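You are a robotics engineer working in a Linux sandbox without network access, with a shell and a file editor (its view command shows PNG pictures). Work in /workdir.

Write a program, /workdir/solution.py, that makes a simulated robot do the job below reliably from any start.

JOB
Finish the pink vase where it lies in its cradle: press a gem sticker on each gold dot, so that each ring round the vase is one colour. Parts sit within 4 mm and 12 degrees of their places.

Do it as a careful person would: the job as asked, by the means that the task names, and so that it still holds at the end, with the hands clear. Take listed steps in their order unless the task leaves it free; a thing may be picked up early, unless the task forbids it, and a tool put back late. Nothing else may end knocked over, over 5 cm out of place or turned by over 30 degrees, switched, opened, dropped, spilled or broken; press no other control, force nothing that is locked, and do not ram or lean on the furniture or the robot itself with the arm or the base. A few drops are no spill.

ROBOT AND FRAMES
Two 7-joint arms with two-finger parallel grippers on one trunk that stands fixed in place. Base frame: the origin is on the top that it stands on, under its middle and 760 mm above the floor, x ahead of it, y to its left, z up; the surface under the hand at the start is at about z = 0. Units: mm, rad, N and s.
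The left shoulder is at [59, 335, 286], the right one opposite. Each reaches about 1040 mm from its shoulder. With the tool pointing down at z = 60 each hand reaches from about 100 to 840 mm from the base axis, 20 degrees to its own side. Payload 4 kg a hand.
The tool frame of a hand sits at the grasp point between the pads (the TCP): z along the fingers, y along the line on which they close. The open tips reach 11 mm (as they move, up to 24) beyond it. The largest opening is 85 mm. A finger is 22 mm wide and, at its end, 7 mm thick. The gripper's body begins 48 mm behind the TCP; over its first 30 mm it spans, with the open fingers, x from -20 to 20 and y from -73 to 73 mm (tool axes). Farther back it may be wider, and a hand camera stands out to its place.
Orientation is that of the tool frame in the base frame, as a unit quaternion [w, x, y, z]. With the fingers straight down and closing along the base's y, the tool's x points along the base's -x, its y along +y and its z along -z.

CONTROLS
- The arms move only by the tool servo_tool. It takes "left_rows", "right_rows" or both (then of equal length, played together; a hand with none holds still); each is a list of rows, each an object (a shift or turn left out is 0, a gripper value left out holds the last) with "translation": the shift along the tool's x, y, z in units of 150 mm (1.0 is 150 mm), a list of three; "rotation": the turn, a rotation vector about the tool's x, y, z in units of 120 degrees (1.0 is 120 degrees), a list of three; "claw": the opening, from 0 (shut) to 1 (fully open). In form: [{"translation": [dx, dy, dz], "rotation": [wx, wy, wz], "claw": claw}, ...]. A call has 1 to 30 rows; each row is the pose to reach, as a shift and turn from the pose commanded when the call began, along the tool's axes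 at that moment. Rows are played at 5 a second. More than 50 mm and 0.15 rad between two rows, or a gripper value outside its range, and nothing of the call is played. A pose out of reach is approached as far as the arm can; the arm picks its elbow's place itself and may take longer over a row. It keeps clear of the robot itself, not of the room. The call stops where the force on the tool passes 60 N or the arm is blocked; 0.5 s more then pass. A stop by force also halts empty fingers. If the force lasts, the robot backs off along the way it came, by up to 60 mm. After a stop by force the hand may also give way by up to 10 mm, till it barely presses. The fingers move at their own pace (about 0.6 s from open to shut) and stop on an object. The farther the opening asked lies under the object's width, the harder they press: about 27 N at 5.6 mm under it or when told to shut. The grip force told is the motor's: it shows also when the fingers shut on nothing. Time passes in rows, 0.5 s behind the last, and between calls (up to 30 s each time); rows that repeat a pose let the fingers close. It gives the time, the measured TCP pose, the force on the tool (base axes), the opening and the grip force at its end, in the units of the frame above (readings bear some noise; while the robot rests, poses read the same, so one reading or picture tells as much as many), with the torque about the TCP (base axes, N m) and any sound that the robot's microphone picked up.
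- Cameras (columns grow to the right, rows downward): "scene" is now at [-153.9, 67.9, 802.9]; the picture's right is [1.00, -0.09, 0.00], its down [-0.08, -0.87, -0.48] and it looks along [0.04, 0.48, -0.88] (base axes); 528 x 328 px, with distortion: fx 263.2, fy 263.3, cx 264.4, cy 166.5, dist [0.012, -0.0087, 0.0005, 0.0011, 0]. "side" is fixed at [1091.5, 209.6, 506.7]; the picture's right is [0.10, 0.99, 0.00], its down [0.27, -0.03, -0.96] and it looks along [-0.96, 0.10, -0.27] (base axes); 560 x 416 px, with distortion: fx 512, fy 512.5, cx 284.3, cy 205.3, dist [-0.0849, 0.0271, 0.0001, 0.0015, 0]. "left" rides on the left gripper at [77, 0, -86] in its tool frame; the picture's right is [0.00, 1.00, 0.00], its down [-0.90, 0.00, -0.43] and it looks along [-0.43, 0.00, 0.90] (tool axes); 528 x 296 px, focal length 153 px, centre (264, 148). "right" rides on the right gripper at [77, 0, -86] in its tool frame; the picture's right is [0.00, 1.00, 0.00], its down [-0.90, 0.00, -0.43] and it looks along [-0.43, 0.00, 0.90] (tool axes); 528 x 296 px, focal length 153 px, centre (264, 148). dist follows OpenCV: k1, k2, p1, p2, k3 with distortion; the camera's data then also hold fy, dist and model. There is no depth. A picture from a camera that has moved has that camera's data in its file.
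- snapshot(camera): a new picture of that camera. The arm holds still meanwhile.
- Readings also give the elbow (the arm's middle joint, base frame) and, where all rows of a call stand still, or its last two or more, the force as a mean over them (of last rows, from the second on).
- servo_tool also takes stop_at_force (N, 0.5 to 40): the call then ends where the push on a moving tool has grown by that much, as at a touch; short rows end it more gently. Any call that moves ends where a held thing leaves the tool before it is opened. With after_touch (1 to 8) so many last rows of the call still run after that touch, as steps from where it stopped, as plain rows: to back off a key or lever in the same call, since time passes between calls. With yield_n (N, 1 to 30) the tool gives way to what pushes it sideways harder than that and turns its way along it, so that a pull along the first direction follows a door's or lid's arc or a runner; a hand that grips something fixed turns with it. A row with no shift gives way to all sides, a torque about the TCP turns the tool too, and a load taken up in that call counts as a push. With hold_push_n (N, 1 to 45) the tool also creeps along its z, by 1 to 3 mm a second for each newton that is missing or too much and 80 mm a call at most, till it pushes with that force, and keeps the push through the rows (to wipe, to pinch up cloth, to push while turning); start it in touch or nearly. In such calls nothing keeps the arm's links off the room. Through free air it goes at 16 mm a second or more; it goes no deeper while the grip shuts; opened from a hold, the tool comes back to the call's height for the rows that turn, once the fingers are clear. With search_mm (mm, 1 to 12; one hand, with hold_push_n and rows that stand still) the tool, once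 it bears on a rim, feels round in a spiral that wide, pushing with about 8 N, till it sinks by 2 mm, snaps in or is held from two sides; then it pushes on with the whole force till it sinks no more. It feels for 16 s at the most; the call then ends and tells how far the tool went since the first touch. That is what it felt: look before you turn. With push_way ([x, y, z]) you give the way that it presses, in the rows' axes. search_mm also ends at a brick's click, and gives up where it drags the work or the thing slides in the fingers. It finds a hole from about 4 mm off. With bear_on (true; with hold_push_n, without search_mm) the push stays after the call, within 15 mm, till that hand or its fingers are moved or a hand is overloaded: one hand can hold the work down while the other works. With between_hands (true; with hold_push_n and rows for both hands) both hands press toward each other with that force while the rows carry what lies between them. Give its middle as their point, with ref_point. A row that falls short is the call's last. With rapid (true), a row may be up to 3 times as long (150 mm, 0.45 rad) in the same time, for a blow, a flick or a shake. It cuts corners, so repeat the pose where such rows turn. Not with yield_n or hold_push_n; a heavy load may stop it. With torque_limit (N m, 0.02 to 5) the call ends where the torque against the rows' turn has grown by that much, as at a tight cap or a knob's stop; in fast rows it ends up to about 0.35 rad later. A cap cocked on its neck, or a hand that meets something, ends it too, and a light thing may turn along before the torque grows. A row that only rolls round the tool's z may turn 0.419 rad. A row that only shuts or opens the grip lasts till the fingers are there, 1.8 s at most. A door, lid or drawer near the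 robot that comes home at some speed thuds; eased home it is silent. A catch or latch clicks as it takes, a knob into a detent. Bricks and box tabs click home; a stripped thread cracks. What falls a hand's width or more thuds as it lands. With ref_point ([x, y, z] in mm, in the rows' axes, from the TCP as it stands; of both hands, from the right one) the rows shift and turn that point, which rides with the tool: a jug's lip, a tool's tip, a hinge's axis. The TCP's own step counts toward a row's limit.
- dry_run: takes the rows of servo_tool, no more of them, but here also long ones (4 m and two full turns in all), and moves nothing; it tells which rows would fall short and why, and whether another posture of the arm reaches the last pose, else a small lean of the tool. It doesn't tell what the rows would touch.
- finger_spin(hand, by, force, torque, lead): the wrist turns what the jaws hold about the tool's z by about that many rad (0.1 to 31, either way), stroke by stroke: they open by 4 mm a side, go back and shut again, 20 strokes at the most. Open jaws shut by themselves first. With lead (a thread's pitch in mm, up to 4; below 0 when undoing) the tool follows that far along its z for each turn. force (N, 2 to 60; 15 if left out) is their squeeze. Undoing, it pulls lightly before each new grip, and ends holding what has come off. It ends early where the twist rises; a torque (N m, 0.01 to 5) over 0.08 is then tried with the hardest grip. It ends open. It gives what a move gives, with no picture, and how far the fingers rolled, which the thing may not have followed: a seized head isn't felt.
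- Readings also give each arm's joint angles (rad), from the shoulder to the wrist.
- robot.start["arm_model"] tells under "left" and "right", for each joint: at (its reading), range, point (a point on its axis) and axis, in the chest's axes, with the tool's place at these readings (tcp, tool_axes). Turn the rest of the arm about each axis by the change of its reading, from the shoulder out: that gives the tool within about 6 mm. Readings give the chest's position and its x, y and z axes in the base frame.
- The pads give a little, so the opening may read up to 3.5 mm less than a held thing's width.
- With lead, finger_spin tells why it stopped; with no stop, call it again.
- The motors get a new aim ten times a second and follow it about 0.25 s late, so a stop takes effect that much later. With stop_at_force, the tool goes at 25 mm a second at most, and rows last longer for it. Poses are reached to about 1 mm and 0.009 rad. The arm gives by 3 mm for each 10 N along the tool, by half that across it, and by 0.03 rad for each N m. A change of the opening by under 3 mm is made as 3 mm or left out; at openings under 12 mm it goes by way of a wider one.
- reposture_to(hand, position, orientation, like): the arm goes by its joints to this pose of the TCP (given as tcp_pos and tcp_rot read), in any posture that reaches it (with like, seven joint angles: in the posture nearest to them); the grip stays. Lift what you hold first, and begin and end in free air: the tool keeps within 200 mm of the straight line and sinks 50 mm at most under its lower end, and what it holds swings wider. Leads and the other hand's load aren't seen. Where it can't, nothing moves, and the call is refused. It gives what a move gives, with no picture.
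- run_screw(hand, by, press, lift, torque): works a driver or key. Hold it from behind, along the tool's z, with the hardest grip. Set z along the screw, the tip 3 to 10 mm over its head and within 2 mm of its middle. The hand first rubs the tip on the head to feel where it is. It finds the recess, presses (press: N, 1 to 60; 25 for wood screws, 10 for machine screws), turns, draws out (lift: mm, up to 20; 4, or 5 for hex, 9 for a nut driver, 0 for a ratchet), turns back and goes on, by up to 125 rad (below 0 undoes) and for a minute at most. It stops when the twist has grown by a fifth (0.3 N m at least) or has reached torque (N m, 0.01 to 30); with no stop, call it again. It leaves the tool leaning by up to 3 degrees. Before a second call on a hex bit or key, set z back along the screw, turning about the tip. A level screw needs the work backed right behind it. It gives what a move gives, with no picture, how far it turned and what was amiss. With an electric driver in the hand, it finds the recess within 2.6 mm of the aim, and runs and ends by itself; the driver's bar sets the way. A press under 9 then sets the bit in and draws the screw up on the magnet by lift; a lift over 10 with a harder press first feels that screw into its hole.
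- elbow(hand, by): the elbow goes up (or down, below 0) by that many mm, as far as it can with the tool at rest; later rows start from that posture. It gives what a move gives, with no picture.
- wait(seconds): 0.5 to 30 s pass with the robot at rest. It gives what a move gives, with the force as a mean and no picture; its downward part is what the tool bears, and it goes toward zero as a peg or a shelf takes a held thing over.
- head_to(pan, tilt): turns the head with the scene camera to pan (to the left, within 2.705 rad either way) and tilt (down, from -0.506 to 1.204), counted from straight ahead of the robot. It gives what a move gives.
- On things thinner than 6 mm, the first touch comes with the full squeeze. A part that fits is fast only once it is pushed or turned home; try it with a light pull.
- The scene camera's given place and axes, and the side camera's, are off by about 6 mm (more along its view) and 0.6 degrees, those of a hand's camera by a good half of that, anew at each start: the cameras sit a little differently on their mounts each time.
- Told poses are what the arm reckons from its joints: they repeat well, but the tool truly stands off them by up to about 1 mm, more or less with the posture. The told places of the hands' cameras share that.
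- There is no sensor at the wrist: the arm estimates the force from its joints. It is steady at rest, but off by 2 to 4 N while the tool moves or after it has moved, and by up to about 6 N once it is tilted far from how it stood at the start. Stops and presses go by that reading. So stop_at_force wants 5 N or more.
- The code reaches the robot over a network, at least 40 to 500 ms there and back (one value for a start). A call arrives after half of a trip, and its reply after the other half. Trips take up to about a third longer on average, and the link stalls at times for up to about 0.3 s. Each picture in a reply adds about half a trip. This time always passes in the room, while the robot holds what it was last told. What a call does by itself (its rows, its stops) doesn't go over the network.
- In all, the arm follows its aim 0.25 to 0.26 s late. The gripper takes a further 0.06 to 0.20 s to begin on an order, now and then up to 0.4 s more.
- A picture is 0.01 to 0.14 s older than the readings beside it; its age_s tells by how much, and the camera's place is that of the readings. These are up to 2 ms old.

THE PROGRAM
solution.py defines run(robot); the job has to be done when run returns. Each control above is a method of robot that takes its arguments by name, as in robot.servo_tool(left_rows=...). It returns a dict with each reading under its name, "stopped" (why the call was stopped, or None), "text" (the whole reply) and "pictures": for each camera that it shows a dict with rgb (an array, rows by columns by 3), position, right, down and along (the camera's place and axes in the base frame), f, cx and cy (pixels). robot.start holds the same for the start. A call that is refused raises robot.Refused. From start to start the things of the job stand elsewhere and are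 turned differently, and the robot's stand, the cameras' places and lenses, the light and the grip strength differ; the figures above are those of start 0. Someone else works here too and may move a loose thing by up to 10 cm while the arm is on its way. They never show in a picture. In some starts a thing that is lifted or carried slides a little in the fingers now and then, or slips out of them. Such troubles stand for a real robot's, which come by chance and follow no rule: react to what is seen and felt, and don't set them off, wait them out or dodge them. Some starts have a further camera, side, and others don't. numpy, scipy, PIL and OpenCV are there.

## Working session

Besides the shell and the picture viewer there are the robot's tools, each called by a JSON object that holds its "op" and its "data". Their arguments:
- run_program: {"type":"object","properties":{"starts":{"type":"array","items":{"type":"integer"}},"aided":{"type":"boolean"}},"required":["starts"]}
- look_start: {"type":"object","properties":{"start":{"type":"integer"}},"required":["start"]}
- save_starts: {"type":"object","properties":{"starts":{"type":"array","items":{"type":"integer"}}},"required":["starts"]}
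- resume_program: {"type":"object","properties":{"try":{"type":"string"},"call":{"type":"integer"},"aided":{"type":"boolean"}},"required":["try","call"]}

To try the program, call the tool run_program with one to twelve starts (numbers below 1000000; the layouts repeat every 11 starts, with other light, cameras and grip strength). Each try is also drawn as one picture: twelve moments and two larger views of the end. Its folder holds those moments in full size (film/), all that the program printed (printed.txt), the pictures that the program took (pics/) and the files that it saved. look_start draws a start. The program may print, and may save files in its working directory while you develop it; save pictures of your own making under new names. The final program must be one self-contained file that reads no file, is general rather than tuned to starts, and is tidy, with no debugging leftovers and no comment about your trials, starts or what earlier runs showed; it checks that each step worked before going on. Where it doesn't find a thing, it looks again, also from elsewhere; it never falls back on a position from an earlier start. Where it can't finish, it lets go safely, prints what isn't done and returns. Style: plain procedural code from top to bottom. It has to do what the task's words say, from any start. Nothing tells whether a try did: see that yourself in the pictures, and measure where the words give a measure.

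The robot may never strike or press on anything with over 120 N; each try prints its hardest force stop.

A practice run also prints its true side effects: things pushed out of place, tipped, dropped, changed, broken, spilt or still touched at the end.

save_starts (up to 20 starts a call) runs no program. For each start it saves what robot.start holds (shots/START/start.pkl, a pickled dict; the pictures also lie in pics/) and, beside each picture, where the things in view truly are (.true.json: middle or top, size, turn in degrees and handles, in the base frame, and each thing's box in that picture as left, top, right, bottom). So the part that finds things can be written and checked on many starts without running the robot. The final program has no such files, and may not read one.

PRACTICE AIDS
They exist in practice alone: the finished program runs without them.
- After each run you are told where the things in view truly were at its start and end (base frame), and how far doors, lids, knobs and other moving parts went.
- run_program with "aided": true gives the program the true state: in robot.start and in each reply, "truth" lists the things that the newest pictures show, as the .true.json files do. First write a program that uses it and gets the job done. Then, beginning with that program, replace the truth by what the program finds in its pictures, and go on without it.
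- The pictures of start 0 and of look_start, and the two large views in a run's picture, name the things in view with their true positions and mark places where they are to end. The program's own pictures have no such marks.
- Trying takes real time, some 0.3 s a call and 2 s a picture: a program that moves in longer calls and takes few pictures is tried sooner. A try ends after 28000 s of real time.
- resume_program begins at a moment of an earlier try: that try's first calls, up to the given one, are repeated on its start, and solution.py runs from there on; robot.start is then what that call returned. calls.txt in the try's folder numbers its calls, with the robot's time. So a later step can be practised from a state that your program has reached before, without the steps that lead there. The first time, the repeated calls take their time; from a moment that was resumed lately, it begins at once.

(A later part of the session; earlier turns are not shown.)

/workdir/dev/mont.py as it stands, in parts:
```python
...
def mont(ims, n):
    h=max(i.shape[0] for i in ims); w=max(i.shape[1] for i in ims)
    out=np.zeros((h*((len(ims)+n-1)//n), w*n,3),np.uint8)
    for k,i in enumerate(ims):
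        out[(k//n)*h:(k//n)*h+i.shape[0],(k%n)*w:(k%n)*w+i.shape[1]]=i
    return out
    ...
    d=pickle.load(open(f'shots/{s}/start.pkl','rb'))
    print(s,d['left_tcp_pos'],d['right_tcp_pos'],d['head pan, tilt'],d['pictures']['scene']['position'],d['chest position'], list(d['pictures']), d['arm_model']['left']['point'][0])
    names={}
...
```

View /workdir/dev/m_scene.png

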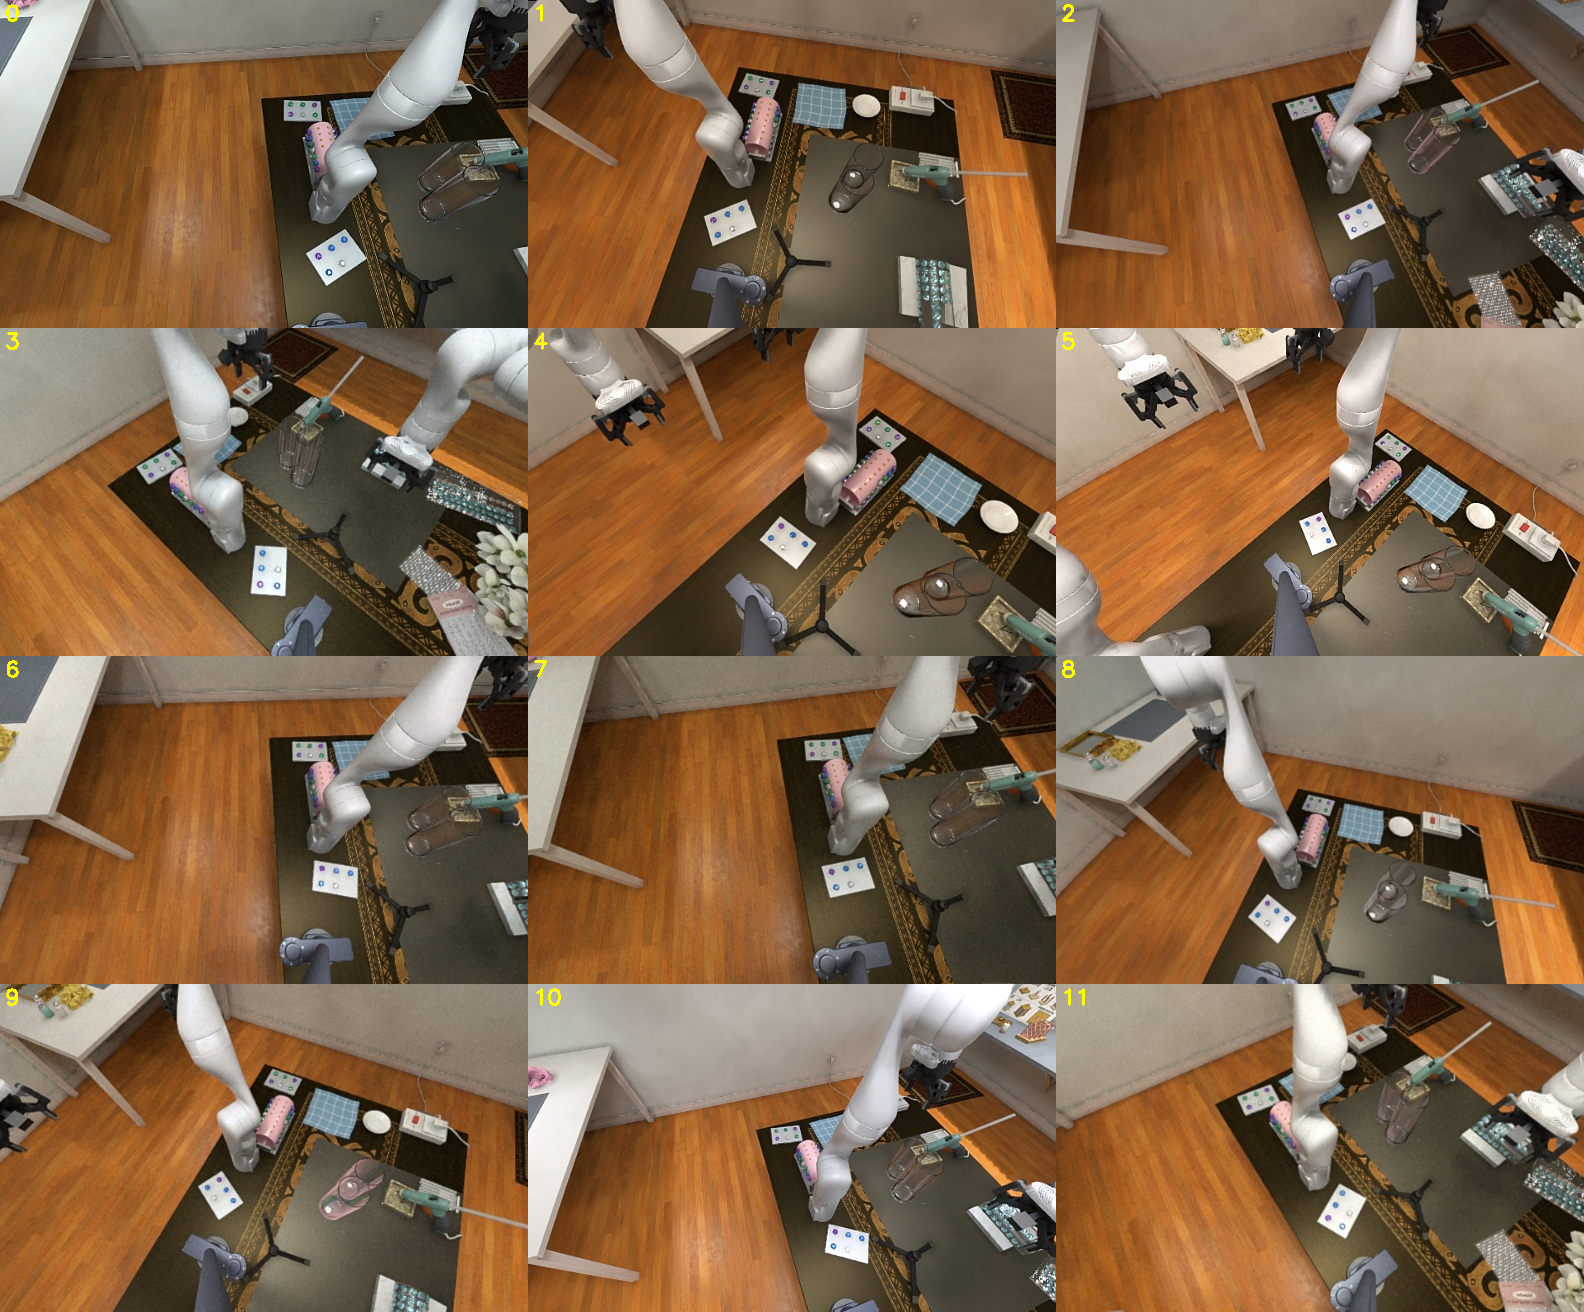

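View /workdir/dev/m_side.png

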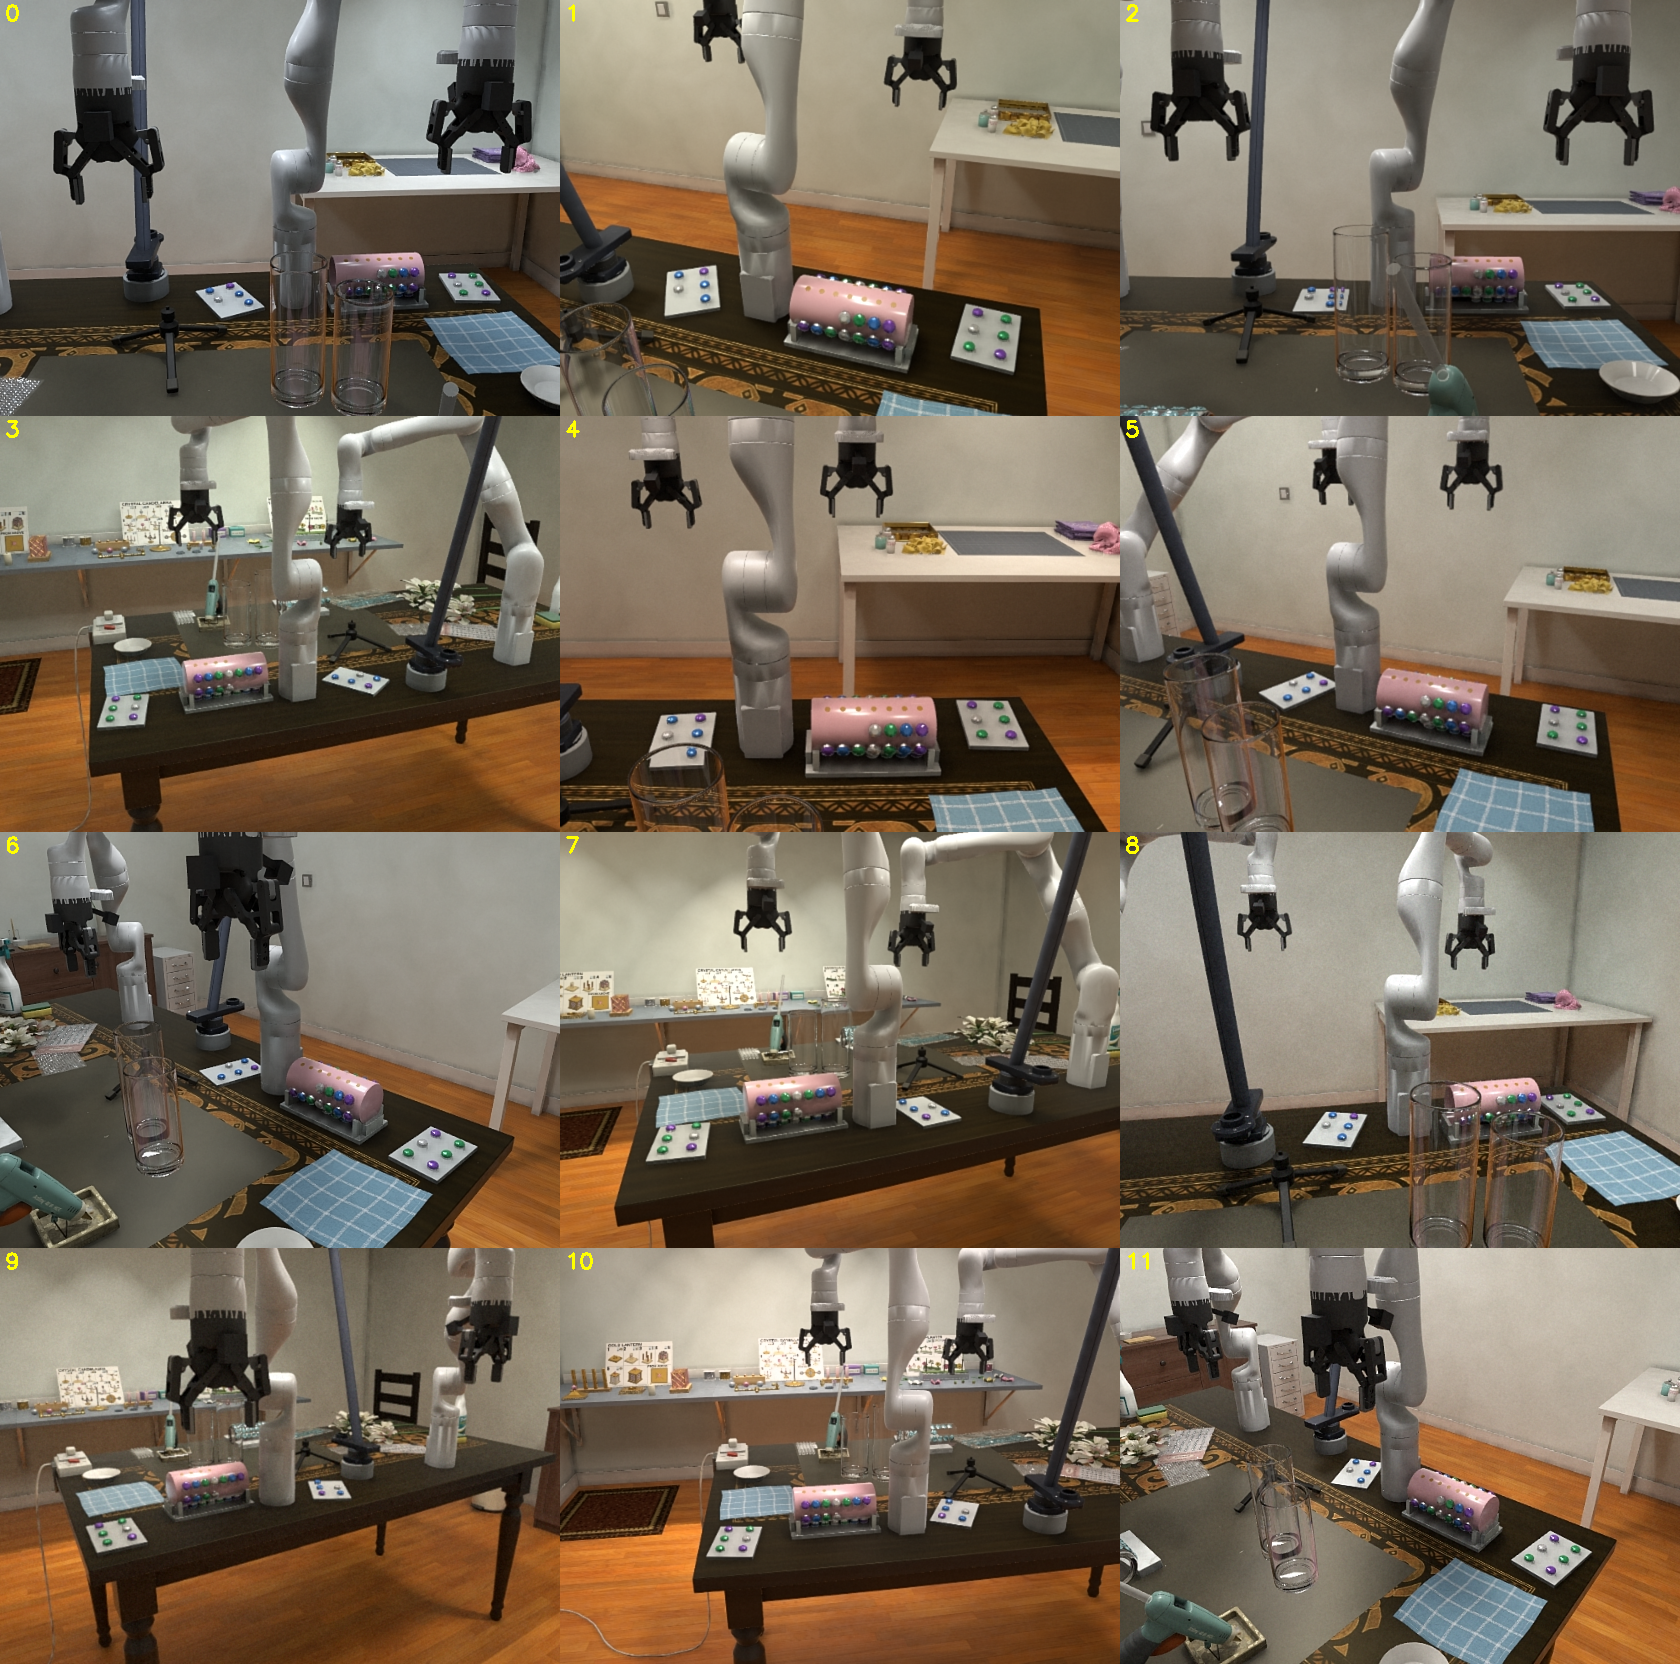

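```bash
cd /workdir; cat > dev/z.py <<'E'
import pickle, numpy as np, cv2
from mont import mont
ims=[]
for s,cam,b in [(4,'side',(230,260,490,380)),(1,'side',(215,260,475,380)),(7,'side',(70,225,330,345)),(5,'side',(240,240,500,360)),(4,'scene',(200,70,460,250)),(1,'scene',(130,65,390,255))]:
    d=pickle.load(open(f'shots/{s}/start.pkl','rb'))
    im=d['pictures'][cam]['rgb'][b[1]:b[3],b[0]:b[2],::-1]
    ims.append(cv2.resize(im,None,fx=3.5,fy=3.5,interpolation=cv2.INTER_CUBIC))
cv2.imwrite('dev/z.png',np.vstack([mont(ims[:4],2),mont(ims[4:],2)]))
E
PYTHONPATH=dev python3 dev/z.py
```

```text
Traceback (most recent call last):
  File "/workdir/dev/z.py", line 1, in <module>
    import pickle, numpy as np, cv2
ModuleNotFoundError: No module named 'cv2'
```

View /workdir/dev/z.png

```text
The path /workdir/dev/z.png does not exist. Please provide a valid path.
```

View /workdir/dev/z.png

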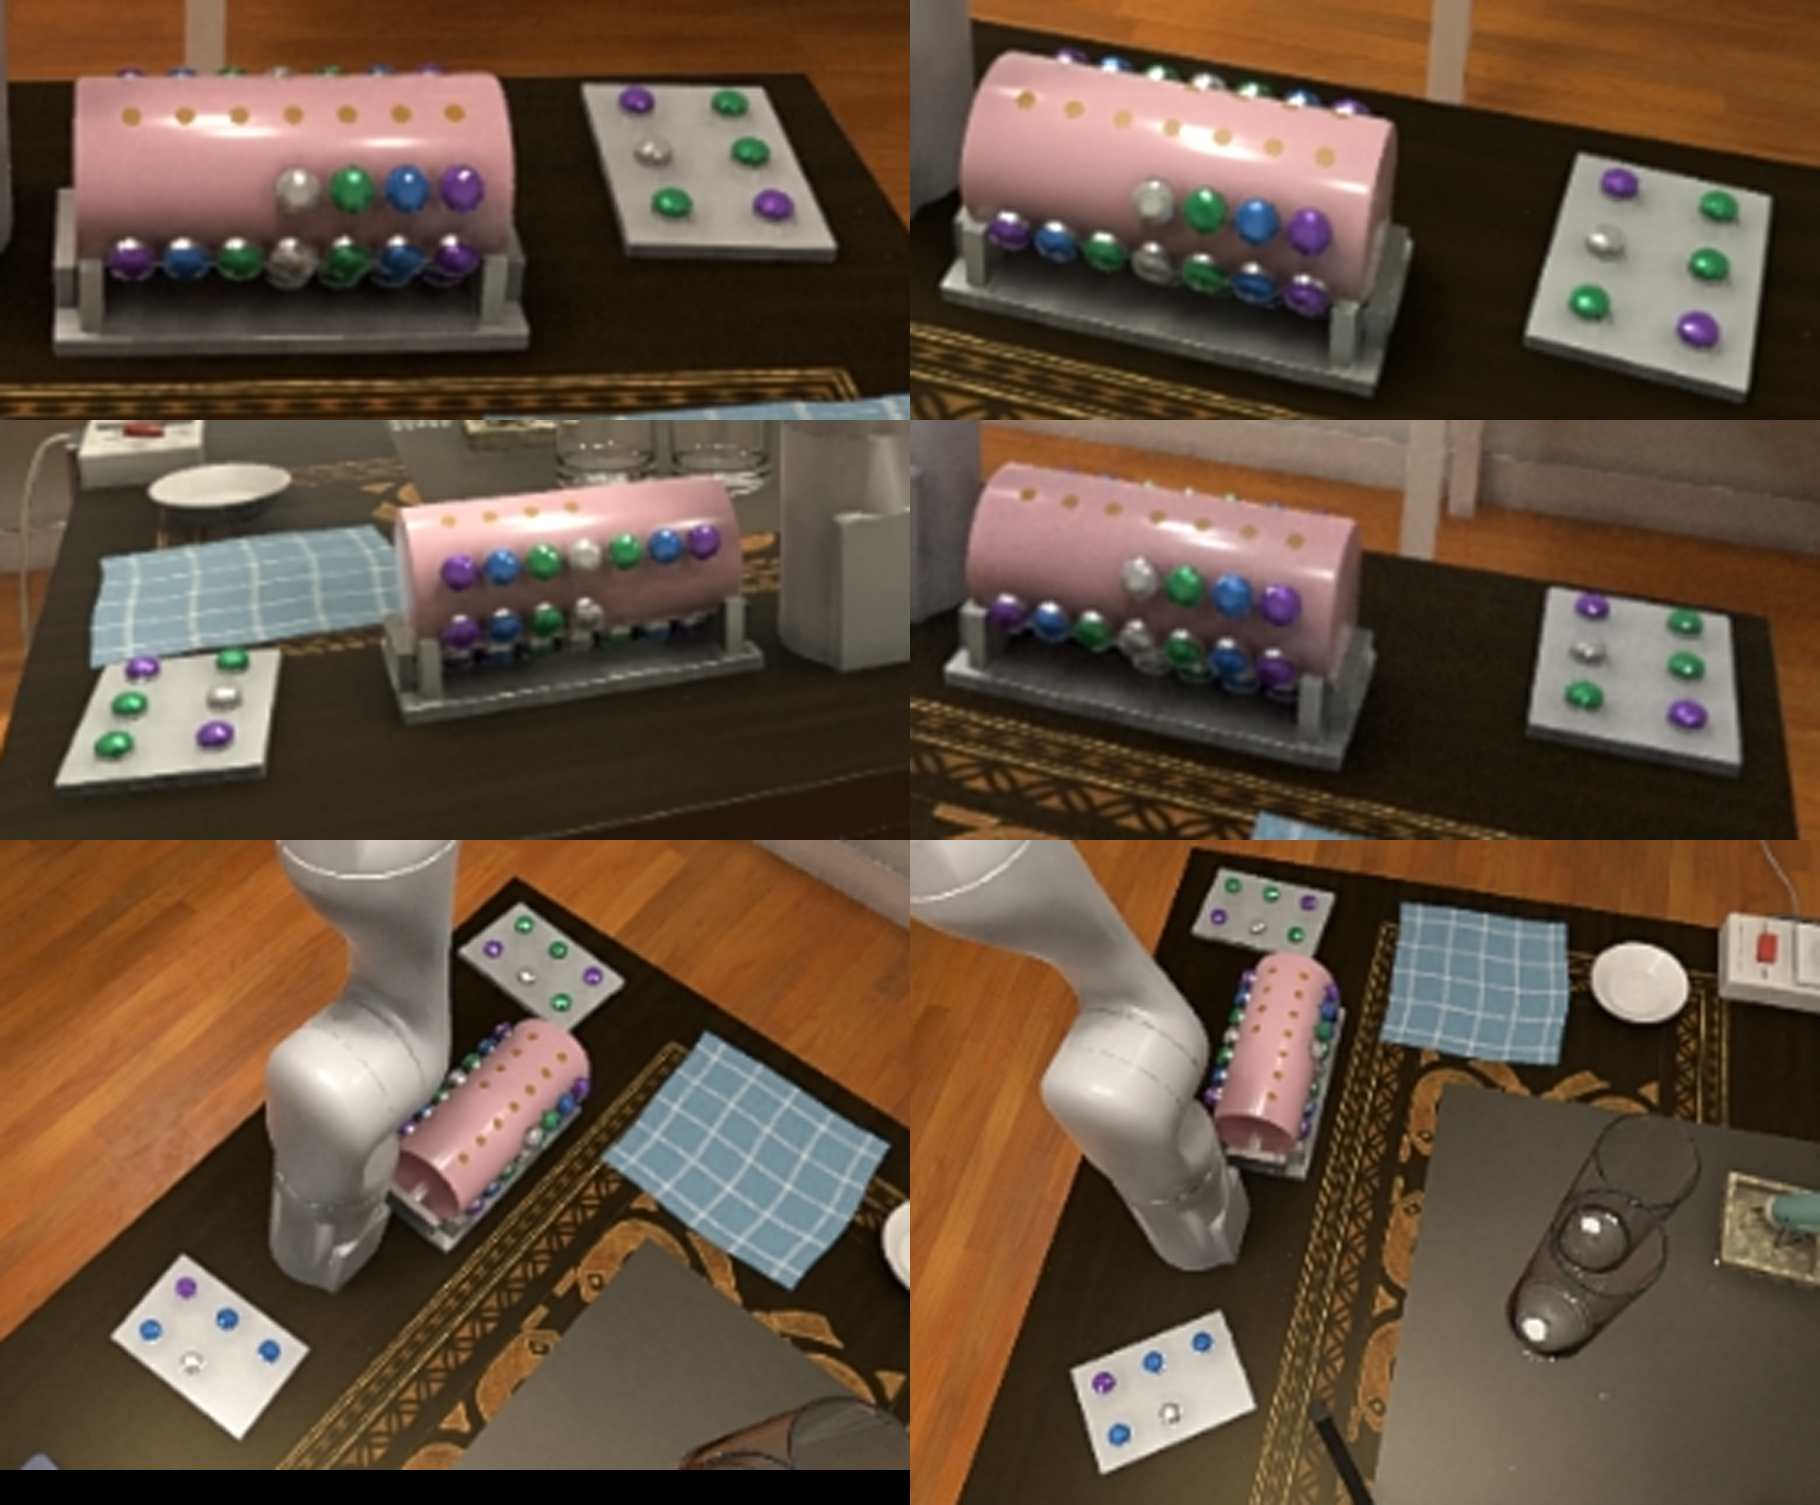

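```bash
cd /workdir; cat > dev/kin.py <<'E'
import pickle, numpy as np
from scipy.spatial.transform import Rotation as Rot
from scipy.optimize import least_squares
def load(s): return pickle.load(open(f'/workdir/shots/{s}/start.pkl','rb'))
class Arm:
    def __init__(s,d,h):
        m=d['arm_model'][h]
        s.at=np.array(m['at']); s.rng=np.array(m['range']); C=np.array(d['chest position'])
        s.pt=np.array(m['point'])+C; s.ax=np.array(m['axis']); s.ax/=np.linalg.norm(s.ax,axis=1)[:,None]
        s.tcp=np.array(m['tcp'])+C; s.R=np.array(m['tool_axes']).T
    def fk(s,q,full=False):
        R=np.eye(3); t=np.zeros(3); P=[];A=[]
        for i in range(7):
            P.append(R@s.pt[i]+t); A.append(R@s.ax[i])
            Ri=Rot.from_rotvec(s.ax[i]*(q[i]-s.at[i])).as_matrix()
            t=t+R@(s.pt[i]-Ri@s.pt[i]); R=R@Ri
        if full: return R@s.tcp+t,R@s.R,np.array(P),np.array(A)
        return R@s.tcp+t,R@s.R
    def ik(s,p,R,q0,w=0.01,m=0.03):
        def f(q):
            pp,RR=s.fk(q)
            return np.r_[pp-p,300*Rot.from_matrix(RR@R.T).as_rotvec(),w*(q-q0)]
        r=least_squares(f,np.clip(q0,s.rng[:,0]+m+1e-3,s.rng[:,1]-m-1e-3),bounds=(s.rng[:,0]+m,s.rng[:,1]-m))
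        return r.x,np.linalg.norm(r.fun[:6])
def tool(n,out,al):
    n=np.array(n,float); n/=np.linalg.norm(n); o=np.array(out,float); o-=n*(o@n); o/=np.linalg.norm(o)
    z=-(n*np.cos(al)+o*np.sin(al)); x=-o*np.cos(al)+n*np.sin(al)
    return np.c_[x,np.cross(z,x),z]
if __name__=='__main__':
    np.set_printoptions(precision=2,suppress=True)
    d=load(0); a=Arm(d,'left')
    print(a.fk(np.zeros(7),True))
    b=Arm(d,'right'); print(b.fk(np.zeros(7),True))
    for y in [430,455,480,505,580]:
      for al in [0,10,15,20,25,30,35,40]:
        o=[]
        for ph in [-.4,.4]:
            R=tool([np.sin(ph),0,np.cos(ph)],[0,1,0],np.radians(al))
            q,e=a.ik(np.array([60+45*np.sin(ph),y,115]),R,np.array([-1.57,.2,0,2.2,0,1.2,-1.57]))
            o+= [q,round(e,1)]
        print(y,al,*o)
E
python3 dev/kin.py
```

```text
(array([  60.01,  328.45, 1330.2 ]), array([[-1., -0., -0.],
       [ 0., -1.,  0.],
       [-0.,  0.,  1.]]), array([[  60.  ,  329.9 ,  157.3 ],
       [  60.  ,  335.31,  285.6 ],
       [  59.96,  341.69,  495.98],
       [  59.99,  335.25,  706.36],
       [  59.96,  328.85,  914.76],
       [  60.01,  328.7 , 1020.7 ],
       [  60.  ,  328.5 , 1188.1 ]]), array([[ 0.,  0., -1.],
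       [ 0.,  1.,  0.],
       [ 0., -0.,  1.],
       [-0.,  1.,  0.],
       [ 0., -0.,  1.],
       [ 0.,  1.,  0.],
       [-0.,  0.,  1.]]))
(array([  60.07, -328.68, 1330.22]), array([[-1.,  0., -0.],
       [-0., -1.,  0.],
       [-0.,  0.,  1.]]), array([[  60.  , -330.1 ,  157.3 ],
       [  60.03, -335.49,  285.6 ],
       [  60.  , -341.87,  496.02],
       [  60.02, -335.42,  706.36],
       [  60.01, -329.06,  914.78],
       [  59.96, -328.88, 1020.72],
       [  60.  , -328.69, 1188.22]]), array([[ 0.,  0.,  1.],
       [ 0.,  1.,  0.],
       [-0.,  0., -1.],
       [ 0.,  1.,  0.],
       [ 0., -0., -1.],
       [ 0.,  1., -0.],
       [ 0., -0., -1.]]))
430 0 [-3.02  0.28 -0.65  2.5  -0.14  0.78 -2.23] 35.2 [-2.81 -0.76 -1.49  2.5  -0.43  0.91 -3.02] 32.7
430 10 [-3.02  0.43 -0.93  2.5   0.12  0.76 -2.71] 10.5 [ 0.14  0.69  1.5   2.5  -0.38  0.94 -3.02] 24.0
430 15 [-2.69  0.36 -0.59  2.5   0.    0.77 -2.57] 0.0 [ 0.01  0.66  1.4   2.5  -0.36  0.92 -3.02] 11.6
430 20 [-1.81  0.36  0.41  2.48 -0.28  0.88 -2.16] 0.0 [-0.11  0.64  1.3   2.5  -0.35  0.92 -3.02] 0.0
430 25 [-1.76  0.42  0.41  2.43 -0.26  0.93 -2.21] 0.0 [-0.24  0.66  1.19  2.45 -0.34  0.97 -3.02] 0.0
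430 30 [-1.71  0.48  0.41  2.38 -0.24  0.98 -2.26] 0.0 [-0.36  0.69  1.1   2.4  -0.33  1.03 -3.02] 0.0
430 35 [-1.66  0.55  0.41  2.34 -0.23  1.04 -2.3 ] 0.0 [-0.47  0.73  1.01  2.35 -0.32  1.09 -3.02] 0.0
430 40 [-1.63  0.61  0.41  2.29 -0.21  1.1  -2.32] 0.0 [-0.57  0.77  0.94  2.3  -0.31  1.14 -3.02] 0.0
455 0 [-3.02  0.32 -0.78  2.5  -0.12  0.71 -2.36] 22.8 [-2.92 -0.75 -1.53  2.5  -0.45  0.84 -2.95] 21.1
455 10 [-2.45  0.29 -0.27  2.5  -0.21  0.74 -2.32] 0.0 [ 0.05  0.65  1.44  2.5  -0.36  0.86 -3.02] 9.4
455 15 [-1.84  0.33  0.4   2.47 -0.35  0.86 -2.12] 0.0 [-0.07  0.64  1.34  2.49 -0.35  0.87 -3.02] 0.0
455 20 [-1.78  0.39  0.4   2.42 -0.31  0.92 -2.19] 0.0 [-0.19  0.65  1.25  2.43 -0.34  0.94 -3.02] 0.0
455 25 [-1.73  0.44  0.4   2.36 -0.29  0.97 -2.25] 0.0 [-0.31  0.68  1.15  2.38 -0.32  1.   -3.02] 0.0
455 30 [-1.69  0.51  0.4   2.31 -0.26  1.03 -2.29] 0.0 [-0.42  0.71  1.07  2.33 -0.31  1.06 -3.02] 0.0
455 35 [-1.65  0.57  0.4   2.26 -0.25  1.09 -2.32] 0.0 [-0.52  0.75  0.99  2.28 -0.3   1.12 -3.02] 0.0
455 40 [-1.61  0.63  0.39  2.21 -0.23  1.15 -2.35] 0.0 [-0.61  0.79  0.93  2.23 -0.3   1.19 -3.02] 0.0
480 0 [-3.02  0.38 -0.89  2.5  -0.07  0.64 -2.52] 9.7 [ 0.18  0.68  1.54  2.5  -0.39  0.79 -3.02] 22.4
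480 10 [-1.86  0.31  0.38  2.46 -0.42  0.83 -2.08] 0.0 [-0.03  0.63  1.38  2.48 -0.35  0.81 -3.02] 0.0
480 15 [-1.8   0.36  0.38  2.4  -0.37  0.89 -2.16] 0.0 [-0.15  0.65  1.29  2.42 -0.34  0.89 -3.02] 0.0
480 20 [-1.75  0.41  0.38  2.35 -0.34  0.95 -2.23] 0.0 [-0.27  0.67  1.2   2.37 -0.32  0.96 -3.02] 0.0
480 25 [-1.71  0.47  0.38  2.3  -0.31  1.02 -2.28] 0.0 [-0.38  0.7   1.12  2.31 -0.31  1.03 -3.02] 0.0
480 30 [-1.67  0.53  0.38  2.24 -0.28  1.08 -2.32] 0.0 [-0.47  0.73  1.04  2.26 -0.3   1.09 -3.02] 0.0
480 35 [-1.63  0.59  0.38  2.19 -0.26  1.14 -2.35] 0.0 [-0.56  0.77  0.98  2.2  -0.29  1.16 -3.02] 0.0
480 40 [-1.6   0.65  0.38  2.14 -0.24  1.21 -2.37] 0.0 [-0.65  0.81  0.92  2.15 -0.29  1.23 -3.02] 0.0
505 0 [-2.45  0.27 -0.25  2.5  -0.42  0.66 -2.14] 0.0 [ 0.09  0.64  1.47  2.5  -0.37  0.71 -3.02] 8.8
505 10 [-1.82  0.34  0.36  2.4  -0.44  0.86 -2.12] 0.0 [-0.12  0.64  1.32  2.42 -0.34  0.82 -3.02] 0.0
505 15 [-1.77  0.39  0.36  2.34 -0.4   0.93 -2.2 ] 0.0 [-0.23  0.66  1.24  2.36 -0.33  0.9  -3.02] 0.0
505 20 [-1.73  0.44  0.37  2.28 -0.36  0.99 -2.26] 0.0 [-0.34  0.68  1.16  2.3  -0.31  0.98 -3.02] 0.0
505 25 [-1.69  0.5   0.37  2.22 -0.32  1.06 -2.31] 0.0 [-0.44  0.71  1.09  2.24 -0.3   1.06 -3.02] 0.0
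505 30 [-1.66  0.56  0.37  2.17 -0.3   1.13 -2.34] 0.0 [-0.53  0.75  1.02  2.18 -0.29  1.13 -3.02] 0.0
505 35 [-1.62  0.62  0.37  2.11 -0.27  1.19 -2.37] 0.0 [-0.61  0.79  0.96  2.13 -0.29  1.2  -3.02] 0.0
505 40 [-1.6   0.68  0.37  2.06 -0.25  1.26 -2.4 ] 0.0 [-0.68  0.83  0.9   2.07 -0.28  1.28 -3.02] 0.0
580 0 [-1.84  0.35  0.3   2.33 -0.63  0.8  -2.06] 0.0 [-0.18  0.64  1.28  2.35 -0.34  0.68 -3.02] 0.0
580 10 [-1.75  0.44  0.32  2.2  -0.49  0.95 -2.24] 0.0 [-0.35  0.68  1.16  2.21 -0.31  0.88 -3.02] 0.0
580 15 [-1.72  0.49  0.33  2.13 -0.44  1.03 -2.3 ] 0.0 [-0.44  0.71  1.11  2.15 -0.3   0.98 -3.02] 0.0
580 20 [-1.68  0.54  0.33  2.06 -0.4   1.11 -2.35] 0.0 [-0.52  0.74  1.05  2.08 -0.3   1.07 -3.02] 0.0
580 25 [-1.65  0.59  0.35  2.   -0.37  1.19 -2.38] 0.0 [-0.6   0.78  1.    2.01 -0.29  1.16 -3.02] 0.0
580 30 [-1.6   0.66  0.39  1.93 -0.35  1.27 -2.39] 0.0 [-0.67  0.82  0.95  1.95 -0.28  1.25 -3.02] 0.0
580 35 [-1.61  0.71  0.34  1.87 -0.31  1.34 -2.44] 0.0 [-0.73  0.86  0.91  1.88 -0.28  1.33 -3.02] 0.0
580 40 [-1.59  0.76  0.34  1.81 -0.28  1.42 -2.46] 0.0 [-0.79  0.91  0.87  1.82 -0.27  1.42 -3.02] 0.0
```

```bash
cd /workdir; cat > dev/cam.py <<'E'
import numpy as np, cv2
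def K(p): return np.array([[p['f'],0,p['cx']],[0,p.get('fy',p['f']),p['cy']],[0,0,1.]])
def rays(p,uv):
    uv=np.array(uv,float).reshape(-1,1,2)
    n=cv2.undistortPoints(uv,K(p),np.array(p.get('dist',np.zeros(5)),float)).reshape(-1,2)
    d=n[:,:1]*np.array(p['right'])+n[:,1:]*np.array(p['down'])+np.array(p['along'])
    return d/np.linalg.norm(d,axis=1)[:,None]
def tri(obs):
    A=np.zeros((3,3));b=np.zeros(3)
    for p,uv in obs:
        d=rays(p,uv)[0]; M=np.eye(3)-np.outer(d,d); A+=M; b+=M@np.array(p['position'])
    return np.linalg.solve(A,b)
def proj(p,X):
    X=np.array(X,float).reshape(-1,3)-p['position']
    c=X@np.c_[p['right'],p['down'],p['along']]
    return cv2.projectPoints(c,np.zeros(3),np.zeros(3),K(p),np.array(p.get('dist',np.zeros(5)),float))[0].reshape(-1,2)
E
cat > dev/t.py <<'E'
from kin import *; from cam import *
np.set_printoptions(precision=1,suppress=True)
d=load(4); P=d['pictures']
for a,b in [((131,116),(463,1158)),((293,115),(515,1107)),((453,113),(561,1057))]:
    print(tri([(P['side'],(230+a[0]/3.5,260+a[1]/3.5)),(P['scene'],(200+b[0]/3.5,70+(b[1]-840)/3.5))]))
d=load(1); P=d['pictures']
for a,b in [((1026,100),(1272,1097)),((1172,128),(1288,1034)),((1325,157),(1303,976))]:
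    print(tri([(P['side'],(215+(a[0]-910)/3.5,260+a[1]/3.5)),(P['scene'],(130+(b[0]-910)/3.5,65+(b[1]-840)/3.5))]))
# pink extents in all starts
for s in range(11):
    d=load(s); p=d['pictures']['scene']; im=p['rgb'].astype(float)
    m=(im[...,0]>1.15*im[...,1])&(im[...,2]>0.9*im[...,1])&(im[...,0]>110)&(im[...,2]<1.2*im[...,1])
    n,l,st,c=cv2.connectedComponentsWithStats(m.astype(np.uint8))
    k=1+np.argmax(st[1:,4]); r=rays(p,c[k])[0]
    print(s,st[k,4],p['position']+r*(105-p['position'][2])/r[2])
E
python3 dev/t.py
```

```text
[ -11.1 -433.4  108.1]
[ -12.5 -502.4  108.5]
[ -10.6 -571.6  107.2]
[  17.9 -434.    92.7]
[  18.4 -505.9   92.6]
[  19.1 -577.6   92. ]
0 644 [ 70.8 527.3 105. ]
1 1015 [  31.  -492.3  105. ]
2 403 [ 53.8 536.3 105. ]
3 730 [ 279.4 -249.9  105. ]
4 1279 [  -0.  -491.5  105. ]
5 846 [  12.4 -486.3  105. ]
6 607 [ 67.5 524.  105. ]
7 646 [ 72.8 523.8 105. ]
8 745 [  16.3 -483.8  105. ]
9 908 [  16.4 -479.9  105. ]
10 508 [ 72.5 507.9 105. ]
```

```bash
cd /workdir; cat > dev/lib.py <<'E'
import numpy as np, pickle, sys
from scipy.spatial.transform import Rotation as Rot
sys.path.insert(0,'/workdir/dev')
from kin import Arm, tool
np.set_printoptions(precision=2,suppress=True,linewidth=200)
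def quat(R):
    q=Rot.from_matrix(R).as_quat(); return [float(q[3]),float(q[0]),float(q[1]),float(q[2])]
def mat(q): return Rot.from_quat([q[1],q[2],q[3],q[0]]).as_matrix()
class H:
    def __init__(s,robot,h):
        s.r=robot; s.h=h; s.st=robot.start
        d=robot.start if 'arm_model' in robot.start else pickle.load(open('/workdir/shots/0/start.pkl','rb'))
        s.arm=Arm(d,h); s.log=[]
    def pose(s): return np.array(s.st[s.h+'_tcp_pos']),mat(s.st[s.h+'_tcp_rot'])
    def q(s): return np.array(s.st[s.h+'_joint angles'])
    def show(s,tag):
        st=s.st;h=s.h
        print(tag,'t',st['clock'],'p',st[h+'_tcp_pos'],'q',s.q(),'F',st[h+'_contact_force'],'T',st[h+'_ft_torque'],'w',st[h+'_width'],st[h+'_finger_force'],'stop',st['stopped'],list(st.get('pictures',{})))
    def jump(s,p,R,like):
        try:
            s.st=s.r.reposture_to(hand=s.h,position=[float(v) for v in p],orientation=quat(R),like=[float(v) for v in like])
            s.show('jump'); return True
        except s.r.Refused as e:
            print('REFUSED',e); return False
    def goto(s,p,R,q0):
        q,e=s.arm.ik(np.array(p,float),R,np.array(q0,float)); print('ik',q,round(e,2))
        return s.jump(p,R,q)
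    def move(s,p,R=None,claw=None,step=30,hold=1,**kw):
        p0,R0=s.pose()
        if R is None: R=R0
        t=R0.T@(np.array(p)-p0); w=Rot.from_matrix(R0.T@R).as_rotvec()
        n=int(max(1,np.ceil(np.linalg.norm(t)/step),np.ceil(np.linalg.norm(w)/0.12)))
        rows=[]
        for k in list(range(1,n+1))+[n]*hold:
            r={'translation':[float(v) for v in t*k/n/150],'rotation':[float(v) for v in w*k/n/np.radians(120)]}
            if claw is not None: r['claw']=claw/85
            rows.append(r)
        s.st=s.r.servo_tool(**{s.h+'_rows':rows},**kw); s.show('move'); return s.st
    def claw(s,w,n=3):
        s.st=s.r.servo_tool(**{s.h+'_rows':[{'claw':w/85}]*n}); s.show('claw')
    def snap(s,cam=None,tag=''):
        r=s.r.snapshot(camera=cam or s.h); s.log.append((tag,r)); return r
    def save(s,name): pickle.dump(s.log,open(name,'wb'))
E
cat > solution.py <<'E'
import sys; sys.path.insert(0,'/workdir/dev')
from lib import *
def run(robot):
    L=H(robot,'left'); Rr=H(robot,'right')
    d=np.radians
    L.move([300,560,340]); print(L.st['text'])
    L.goto([200,620,330],tool([0,0,1],[-.45,-1,0],0),[-1.1,.2,0,1.6,0,1.3,0])
    r=L.snap(); print(r['text'], list(r))
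    L.goto([60,560,260],tool([0,0,1],[0,-1,0],0),[-1.57,.2,0,1.6,0,1.3,0]); L.snap()
    L.goto([60,520,170],tool([0,0,1],[0,-1,0],d(-15)),[-1.57,.2,0,1.6,0,1.3,0]); L.snap(); L.snap('side')
    L.goto([58,735,150],tool([0,0,1],[0,-1,0],0),[-1.57,.2,0,1.6,0,1.3,0]); L.snap()
    L.move([58,760,60]); L.snap()
    L.claw(34); L.snap()
    L.move([58,760,50],tool([0,0,1],[0,-1,0],d(-30))); L.snap(); L.snap('side')
    L.move([58,745,40],tool([0,0,1],[0,-1,0],d(-35))); L.snap(); L.snap('side')
    L.claw(0); L.snap(); L.claw(20); L.snap()
    L.move([58,745,150])
    L.save('log.pkl')
E
```

```text
(no output)
```

{"op": "run_program", "data": {"starts": [0]}}

```text
start 0: the program ran to its end; ended at 35 s after 25 calls; force stops 0; side effects: none; picture: runs/003_start0/film.png
truly, at the start (base frame, mm): gem sticker middle [5.0, 717.0, 14.0], turned -98.0 degrees; gem sticker middle [54.0, 210.0, 14.0], turned -65.0 degrees; gem sticker middle [12.0, 766.0, 14.0], turned -98.0 degrees; gem sticker middle [75.0, 164.0, 14.0], turned -65.0 degrees; gem sticker middle [98.0, 704.0, 14.0], turned -98.0 degrees; gem sticker middle [97.0, 229.0, 14.0], turned -65.0 degrees; gem sticker middle [105.0, 754.0, 14.0], turned -98.0 degrees; gem sticker middle [11.0, 190.0, 14.0], turned -65.0 degrees; gem sticker middle [32.0, 144.0, 14.0], turned -65.0 degrees; gem sticker middle [58.0, 760.0, 14.0], turned -98.0 degrees; gem sticker middle [52.0, 710.0, 14.0], turned -98.0 degrees; table tripod middle [264.0, 84.0, 67.0], turned 8.0 degrees; tripod leg middle [336.0, 94.0, 26.0], turned to -0.0 degrees (shut 0.0, open 62.0); tripod leg middle [237.0, 18.0, 26.0], turned to -0.0 degrees (shut 0.0, open 62.0); medium vase middle [429.0, 388.0, 96.0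], turned -90.0 degrees; tripod leg middle [221.0, 141.0, 26.0], turned to -0.0 degrees (shut 0.0, open 62.0)
truly, at the end (base frame, mm): gem sticker middle [5.0, 717.0, 14.0], turned -98.0 degrees; gem sticker middle [54.0, 210.0, 14.0], turned -65.0 degrees; gem sticker middle [12.0, 766.0, 14.0], turned -98.0 degrees; gem sticker middle [75.0, 164.0, 14.0], turned -65.0 degrees; gem sticker middle [98.0, 704.0, 14.0], turned -98.0 degrees; gem sticker middle [97.0, 229.0, 14.0], turned -65.0 degrees; gem sticker middle [105.0, 754.0, 14.0], turned -98.0 degrees; gem sticker middle [11.0, 190.0, 14.0], turned -65.0 degrees; gem sticker middle [32.0, 144.0, 14.0], turned -65.0 degrees; gem sticker middle [58.0, 760.0, 14.0], turned -98.0 degrees; gem sticker middle [52.0, 710.0, 14.0], turned -98.0 degrees; sticker tile middle [55.0, 735.0, 5.0], turned -98.0 degrees; pink vase middle [85.0, 505.0, 60.0], turned -90.0 degrees; polishing cloth middle [278.0, 683.0, 1.0], its own corners [[171.0, 780.0, 1.0], [179.0, 582.0, 1.0], [378.0, 590.0, 1.0], [370.0, 787.0, 1.0]], 100% lying open; marbled cradle middle [85.0, 505.0, 22.0], turned -90.0 degrees; table tripod middle [264.0, 84.0, 67.0], turned 8.0 degrees
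truly, parts that move: tripod leg turns from 0 (shut) to 62 (open) degrees: -0 at the start, -0 to -0 on the way, -0 at the end; tripod leg turns from 0 (shut) to 62 (open) degrees: -0 at the start, -0 to -0 on the way, -0 at the end; tripod leg turns from 0 (shut) to 62 (open) degrees: -0 at the start, -0 to -0 on the way, -0 at the end; tripod leg turns from 0 (shut) to 62 (open) degrees: -0 at the start, -0 to -0 on the way, -0 at the end
 0.02]
left_width: 85.1
left_finger_force: 0.0
left_joint angles: [-0.251, 0.045, 0.548, 1.712, -0.024, 1.389, -2.339]
left_elbow: [80.0, 342.0, 706.1]
right_tcp_pos: [374.6, 35.7, 326.1]
right_tcp_rot: [0.001, 0.0, 1.0, 0.001]
right_contact_force: [0.2, 0.0, 0.2]
right_ft_torque: [0.0, 0.05, 0.0]
right_width: 85.1
right_finger_force: 0.1
right_joint angles: [0.859, 0.415, 0.002, 1.269, -0.002, 1.457, 2.285]
right_elbow: [175.2, -205.1, 671.0]
left joints allow a turn about the tool's z of: [5.411, -0.698]
chest position: [0.0, -0.1, 285.6]
chest axes: [[1.0, 0.0001, 0.0], [-0.0001, 1.0, 0.0], [0.0, 0.0, 1.0]]
head pan, tilt: [1.482, 1.068]
ik [-1.12  0.04  0.01  1.75 -0.    1.36 -0.02] 0.0
jump t 9.3 p [200.3, 620.2, 330.5] q [-1.    0.04  0.13  1.75 -0.    1.36 -0.02] F [-0.7, -1.3, 0.1] T [0.25, -0.19, 0.01] w 85.1 0.1 stop None []
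taken ['stopped', 'text', 'taken', 'pictures']
ik [-1.58 -0.13 -0.01  2.14 -0.    1.13  0.01] 0.0
jump t 12.9 p [59.9, 560.0, 259.7] q [-1.53 -0.13  0.04  2.14  0.    1.13  0.01] F [0.1, 0.0, 1.6] T [0.09, 0.1, -0.04] w 85.1 0.0 stop None []
ik [-2.1   0.19 -0.6   2.25  0.1   1.   -0.14] 0.0
jump t 16.9 p [60.0, 519.8, 169.5] q [-2.03  0.18 -0.52  2.25  0.09  0.99 -0.12] F [0.0, -0.6, 0.7] T [-0.02, 0.17, 0.01] w 85.1 0.0 stop None []
ik [-1.58  0.42  0.    1.88 -0.    0.84  0.01] 0.0
jump t 20.1 p [57.9, 735.0, 149.5] q [-1.56  0.42  0.03  1.88 -0.02  0.84  0.03] F [0.1, -1.0, 1.1] T [0.13, -0.1, 0.01] w 85.1 0.1 stop None []
move t 22.2 p [57.1, 760.3, 60.4] q [-1.56  0.63  0.03  1.89 -0.04  0.62  0.04] F [-0.6, -0.7, -0.4] T [0.08, -0.07, 0.0] w 85.1 0.1 stop None []
claw t 24.4 p [57.6, 760.3, 60.5] q [-1.55  0.63  0.04  1.89 -0.04  0.62  0.04] F [0.6, -1.1, -0.1] T [0.1, 0.09, -0.1] w 33.6 0.0 stop None []
move t 26.5 p [57.7, 759.4, 50.1] q [-1.55  0.97  0.06  1.32 -0.04  1.38  0.04] F [0.2, -1.0, 0.6] T [0.01, 0.07, 0.1] w 33.6 0.1 stop None []
move t 28.2 p [58.1, 745.3, 40.3] q [-1.54  1.02  0.06  1.29 -0.04  1.44  0.04] F [0.2, -1.0, 0.1] T [-0.16, 0.09, 0.01] w 33.6 0.1 stop None []
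claw t 30.6 p [58.1, 745.3, 40.2] q [-1.54  1.02  0.06  1.29 -0.04  1.44  0.04] F [0.1, -0.9, 0.0] T [-0.17, 0.09, 0.02] w 0.0 21.5 stop None []
claw t 32.6 p [58.1, 745.3, 40.2] q [-1.54  1.02  0.06  1.29 -0.04  1.44  0.04] F [0.2, -1.0, 0.0] T [-0.17, 0.09, 0.02] w 20.0 0.0 stop None []
move t 34.6 p [57.9, 746.0, 150.0] q [-1.55  0.86  0.04  1.23 -0.02  1.66  0.02] F [-0.4, -0.4, -0.5] T [-0.23, -0.05, -0.11] w 20.0 0.0 stop None []
```

```bash
cd /workdir; ls runs/003_start0 runs/003_start0/pics; cat runs/003_start0/calls.txt | cut -c1-150| head -30; cat > dev/pm.py <<'E'
import sys,glob,cv2,numpy as np
from mont import mont
d=sys.argv[1]; pat=sys.argv[2]; n=int(sys.argv[3]); sc=float(sys.argv[4])
fs=sorted(glob.glob(f'{d}/pics/{pat}.png'))
if len(sys.argv)>5: fs=fs[int(sys.argv[5]):int(sys.argv[6])]
ims=[]
for f in fs:
    im=cv2.resize(cv2.imread(f),None,fx=sc,fy=sc,interpolation=cv2.INTER_CUBIC); cv2.putText(im,f.split('/')[-1],(5,20),0,0.6,(0,255,255),2); ims.append(im)
cv2.imwrite('/workdir/dev/z.png',mont(ims,n))
E
python3 dev/pm.py runs/003_start0 '*' 3 1.2
```

```text
runs/003_start0:
calls.txt
film
film.png
log.pkl
pics
printed.txt
solution.py

runs/003_start0/pics:
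000_left.json
000_left.png
000_right.json
000_right.png
000_scene.json
000_scene.png
000_side.json
000_side.png
004_left.json
004_left.png
006_left.json
006_left.png
009_left.json
009_left.png
010_side.json
010_side.png
012_left.json
012_left.png
015_left.json
015_left.png
017_left.json
017_left.png
019_left.json
019_left.png
020_side.json
020_side.png
023_left.json
023_left.png
024_side.json
024_side.png
026_left.json
026_left.png
028_left.json
028_left.png
1 1.6 s servo_tool
2 9.3 s reposture_to
3 9.6 s snapshot
4 12.9 s reposture_to
5 13.1 s snapshot
6 16.9 s reposture_to
7 17.1 s snapshot
8 17.3 s snapshot
9 20.1 s reposture_to
10 20.4 s snapshot
11 22.2 s servo_tool
12 22.4 s snapshot
13 24.4 s servo_tool
14 24.6 s snapshot
15 26.5 s servo_tool
16 26.7 s snapshot
17 27.0 s snapshot
18 28.2 s servo_tool
19 28.4 s snapshot
20 28.7 s snapshot
21 30.6 s servo_tool
22 30.8 s snapshot
23 32.6 s servo_tool
24 32.8 s snapshot
25 34.6 s servo_tool
```

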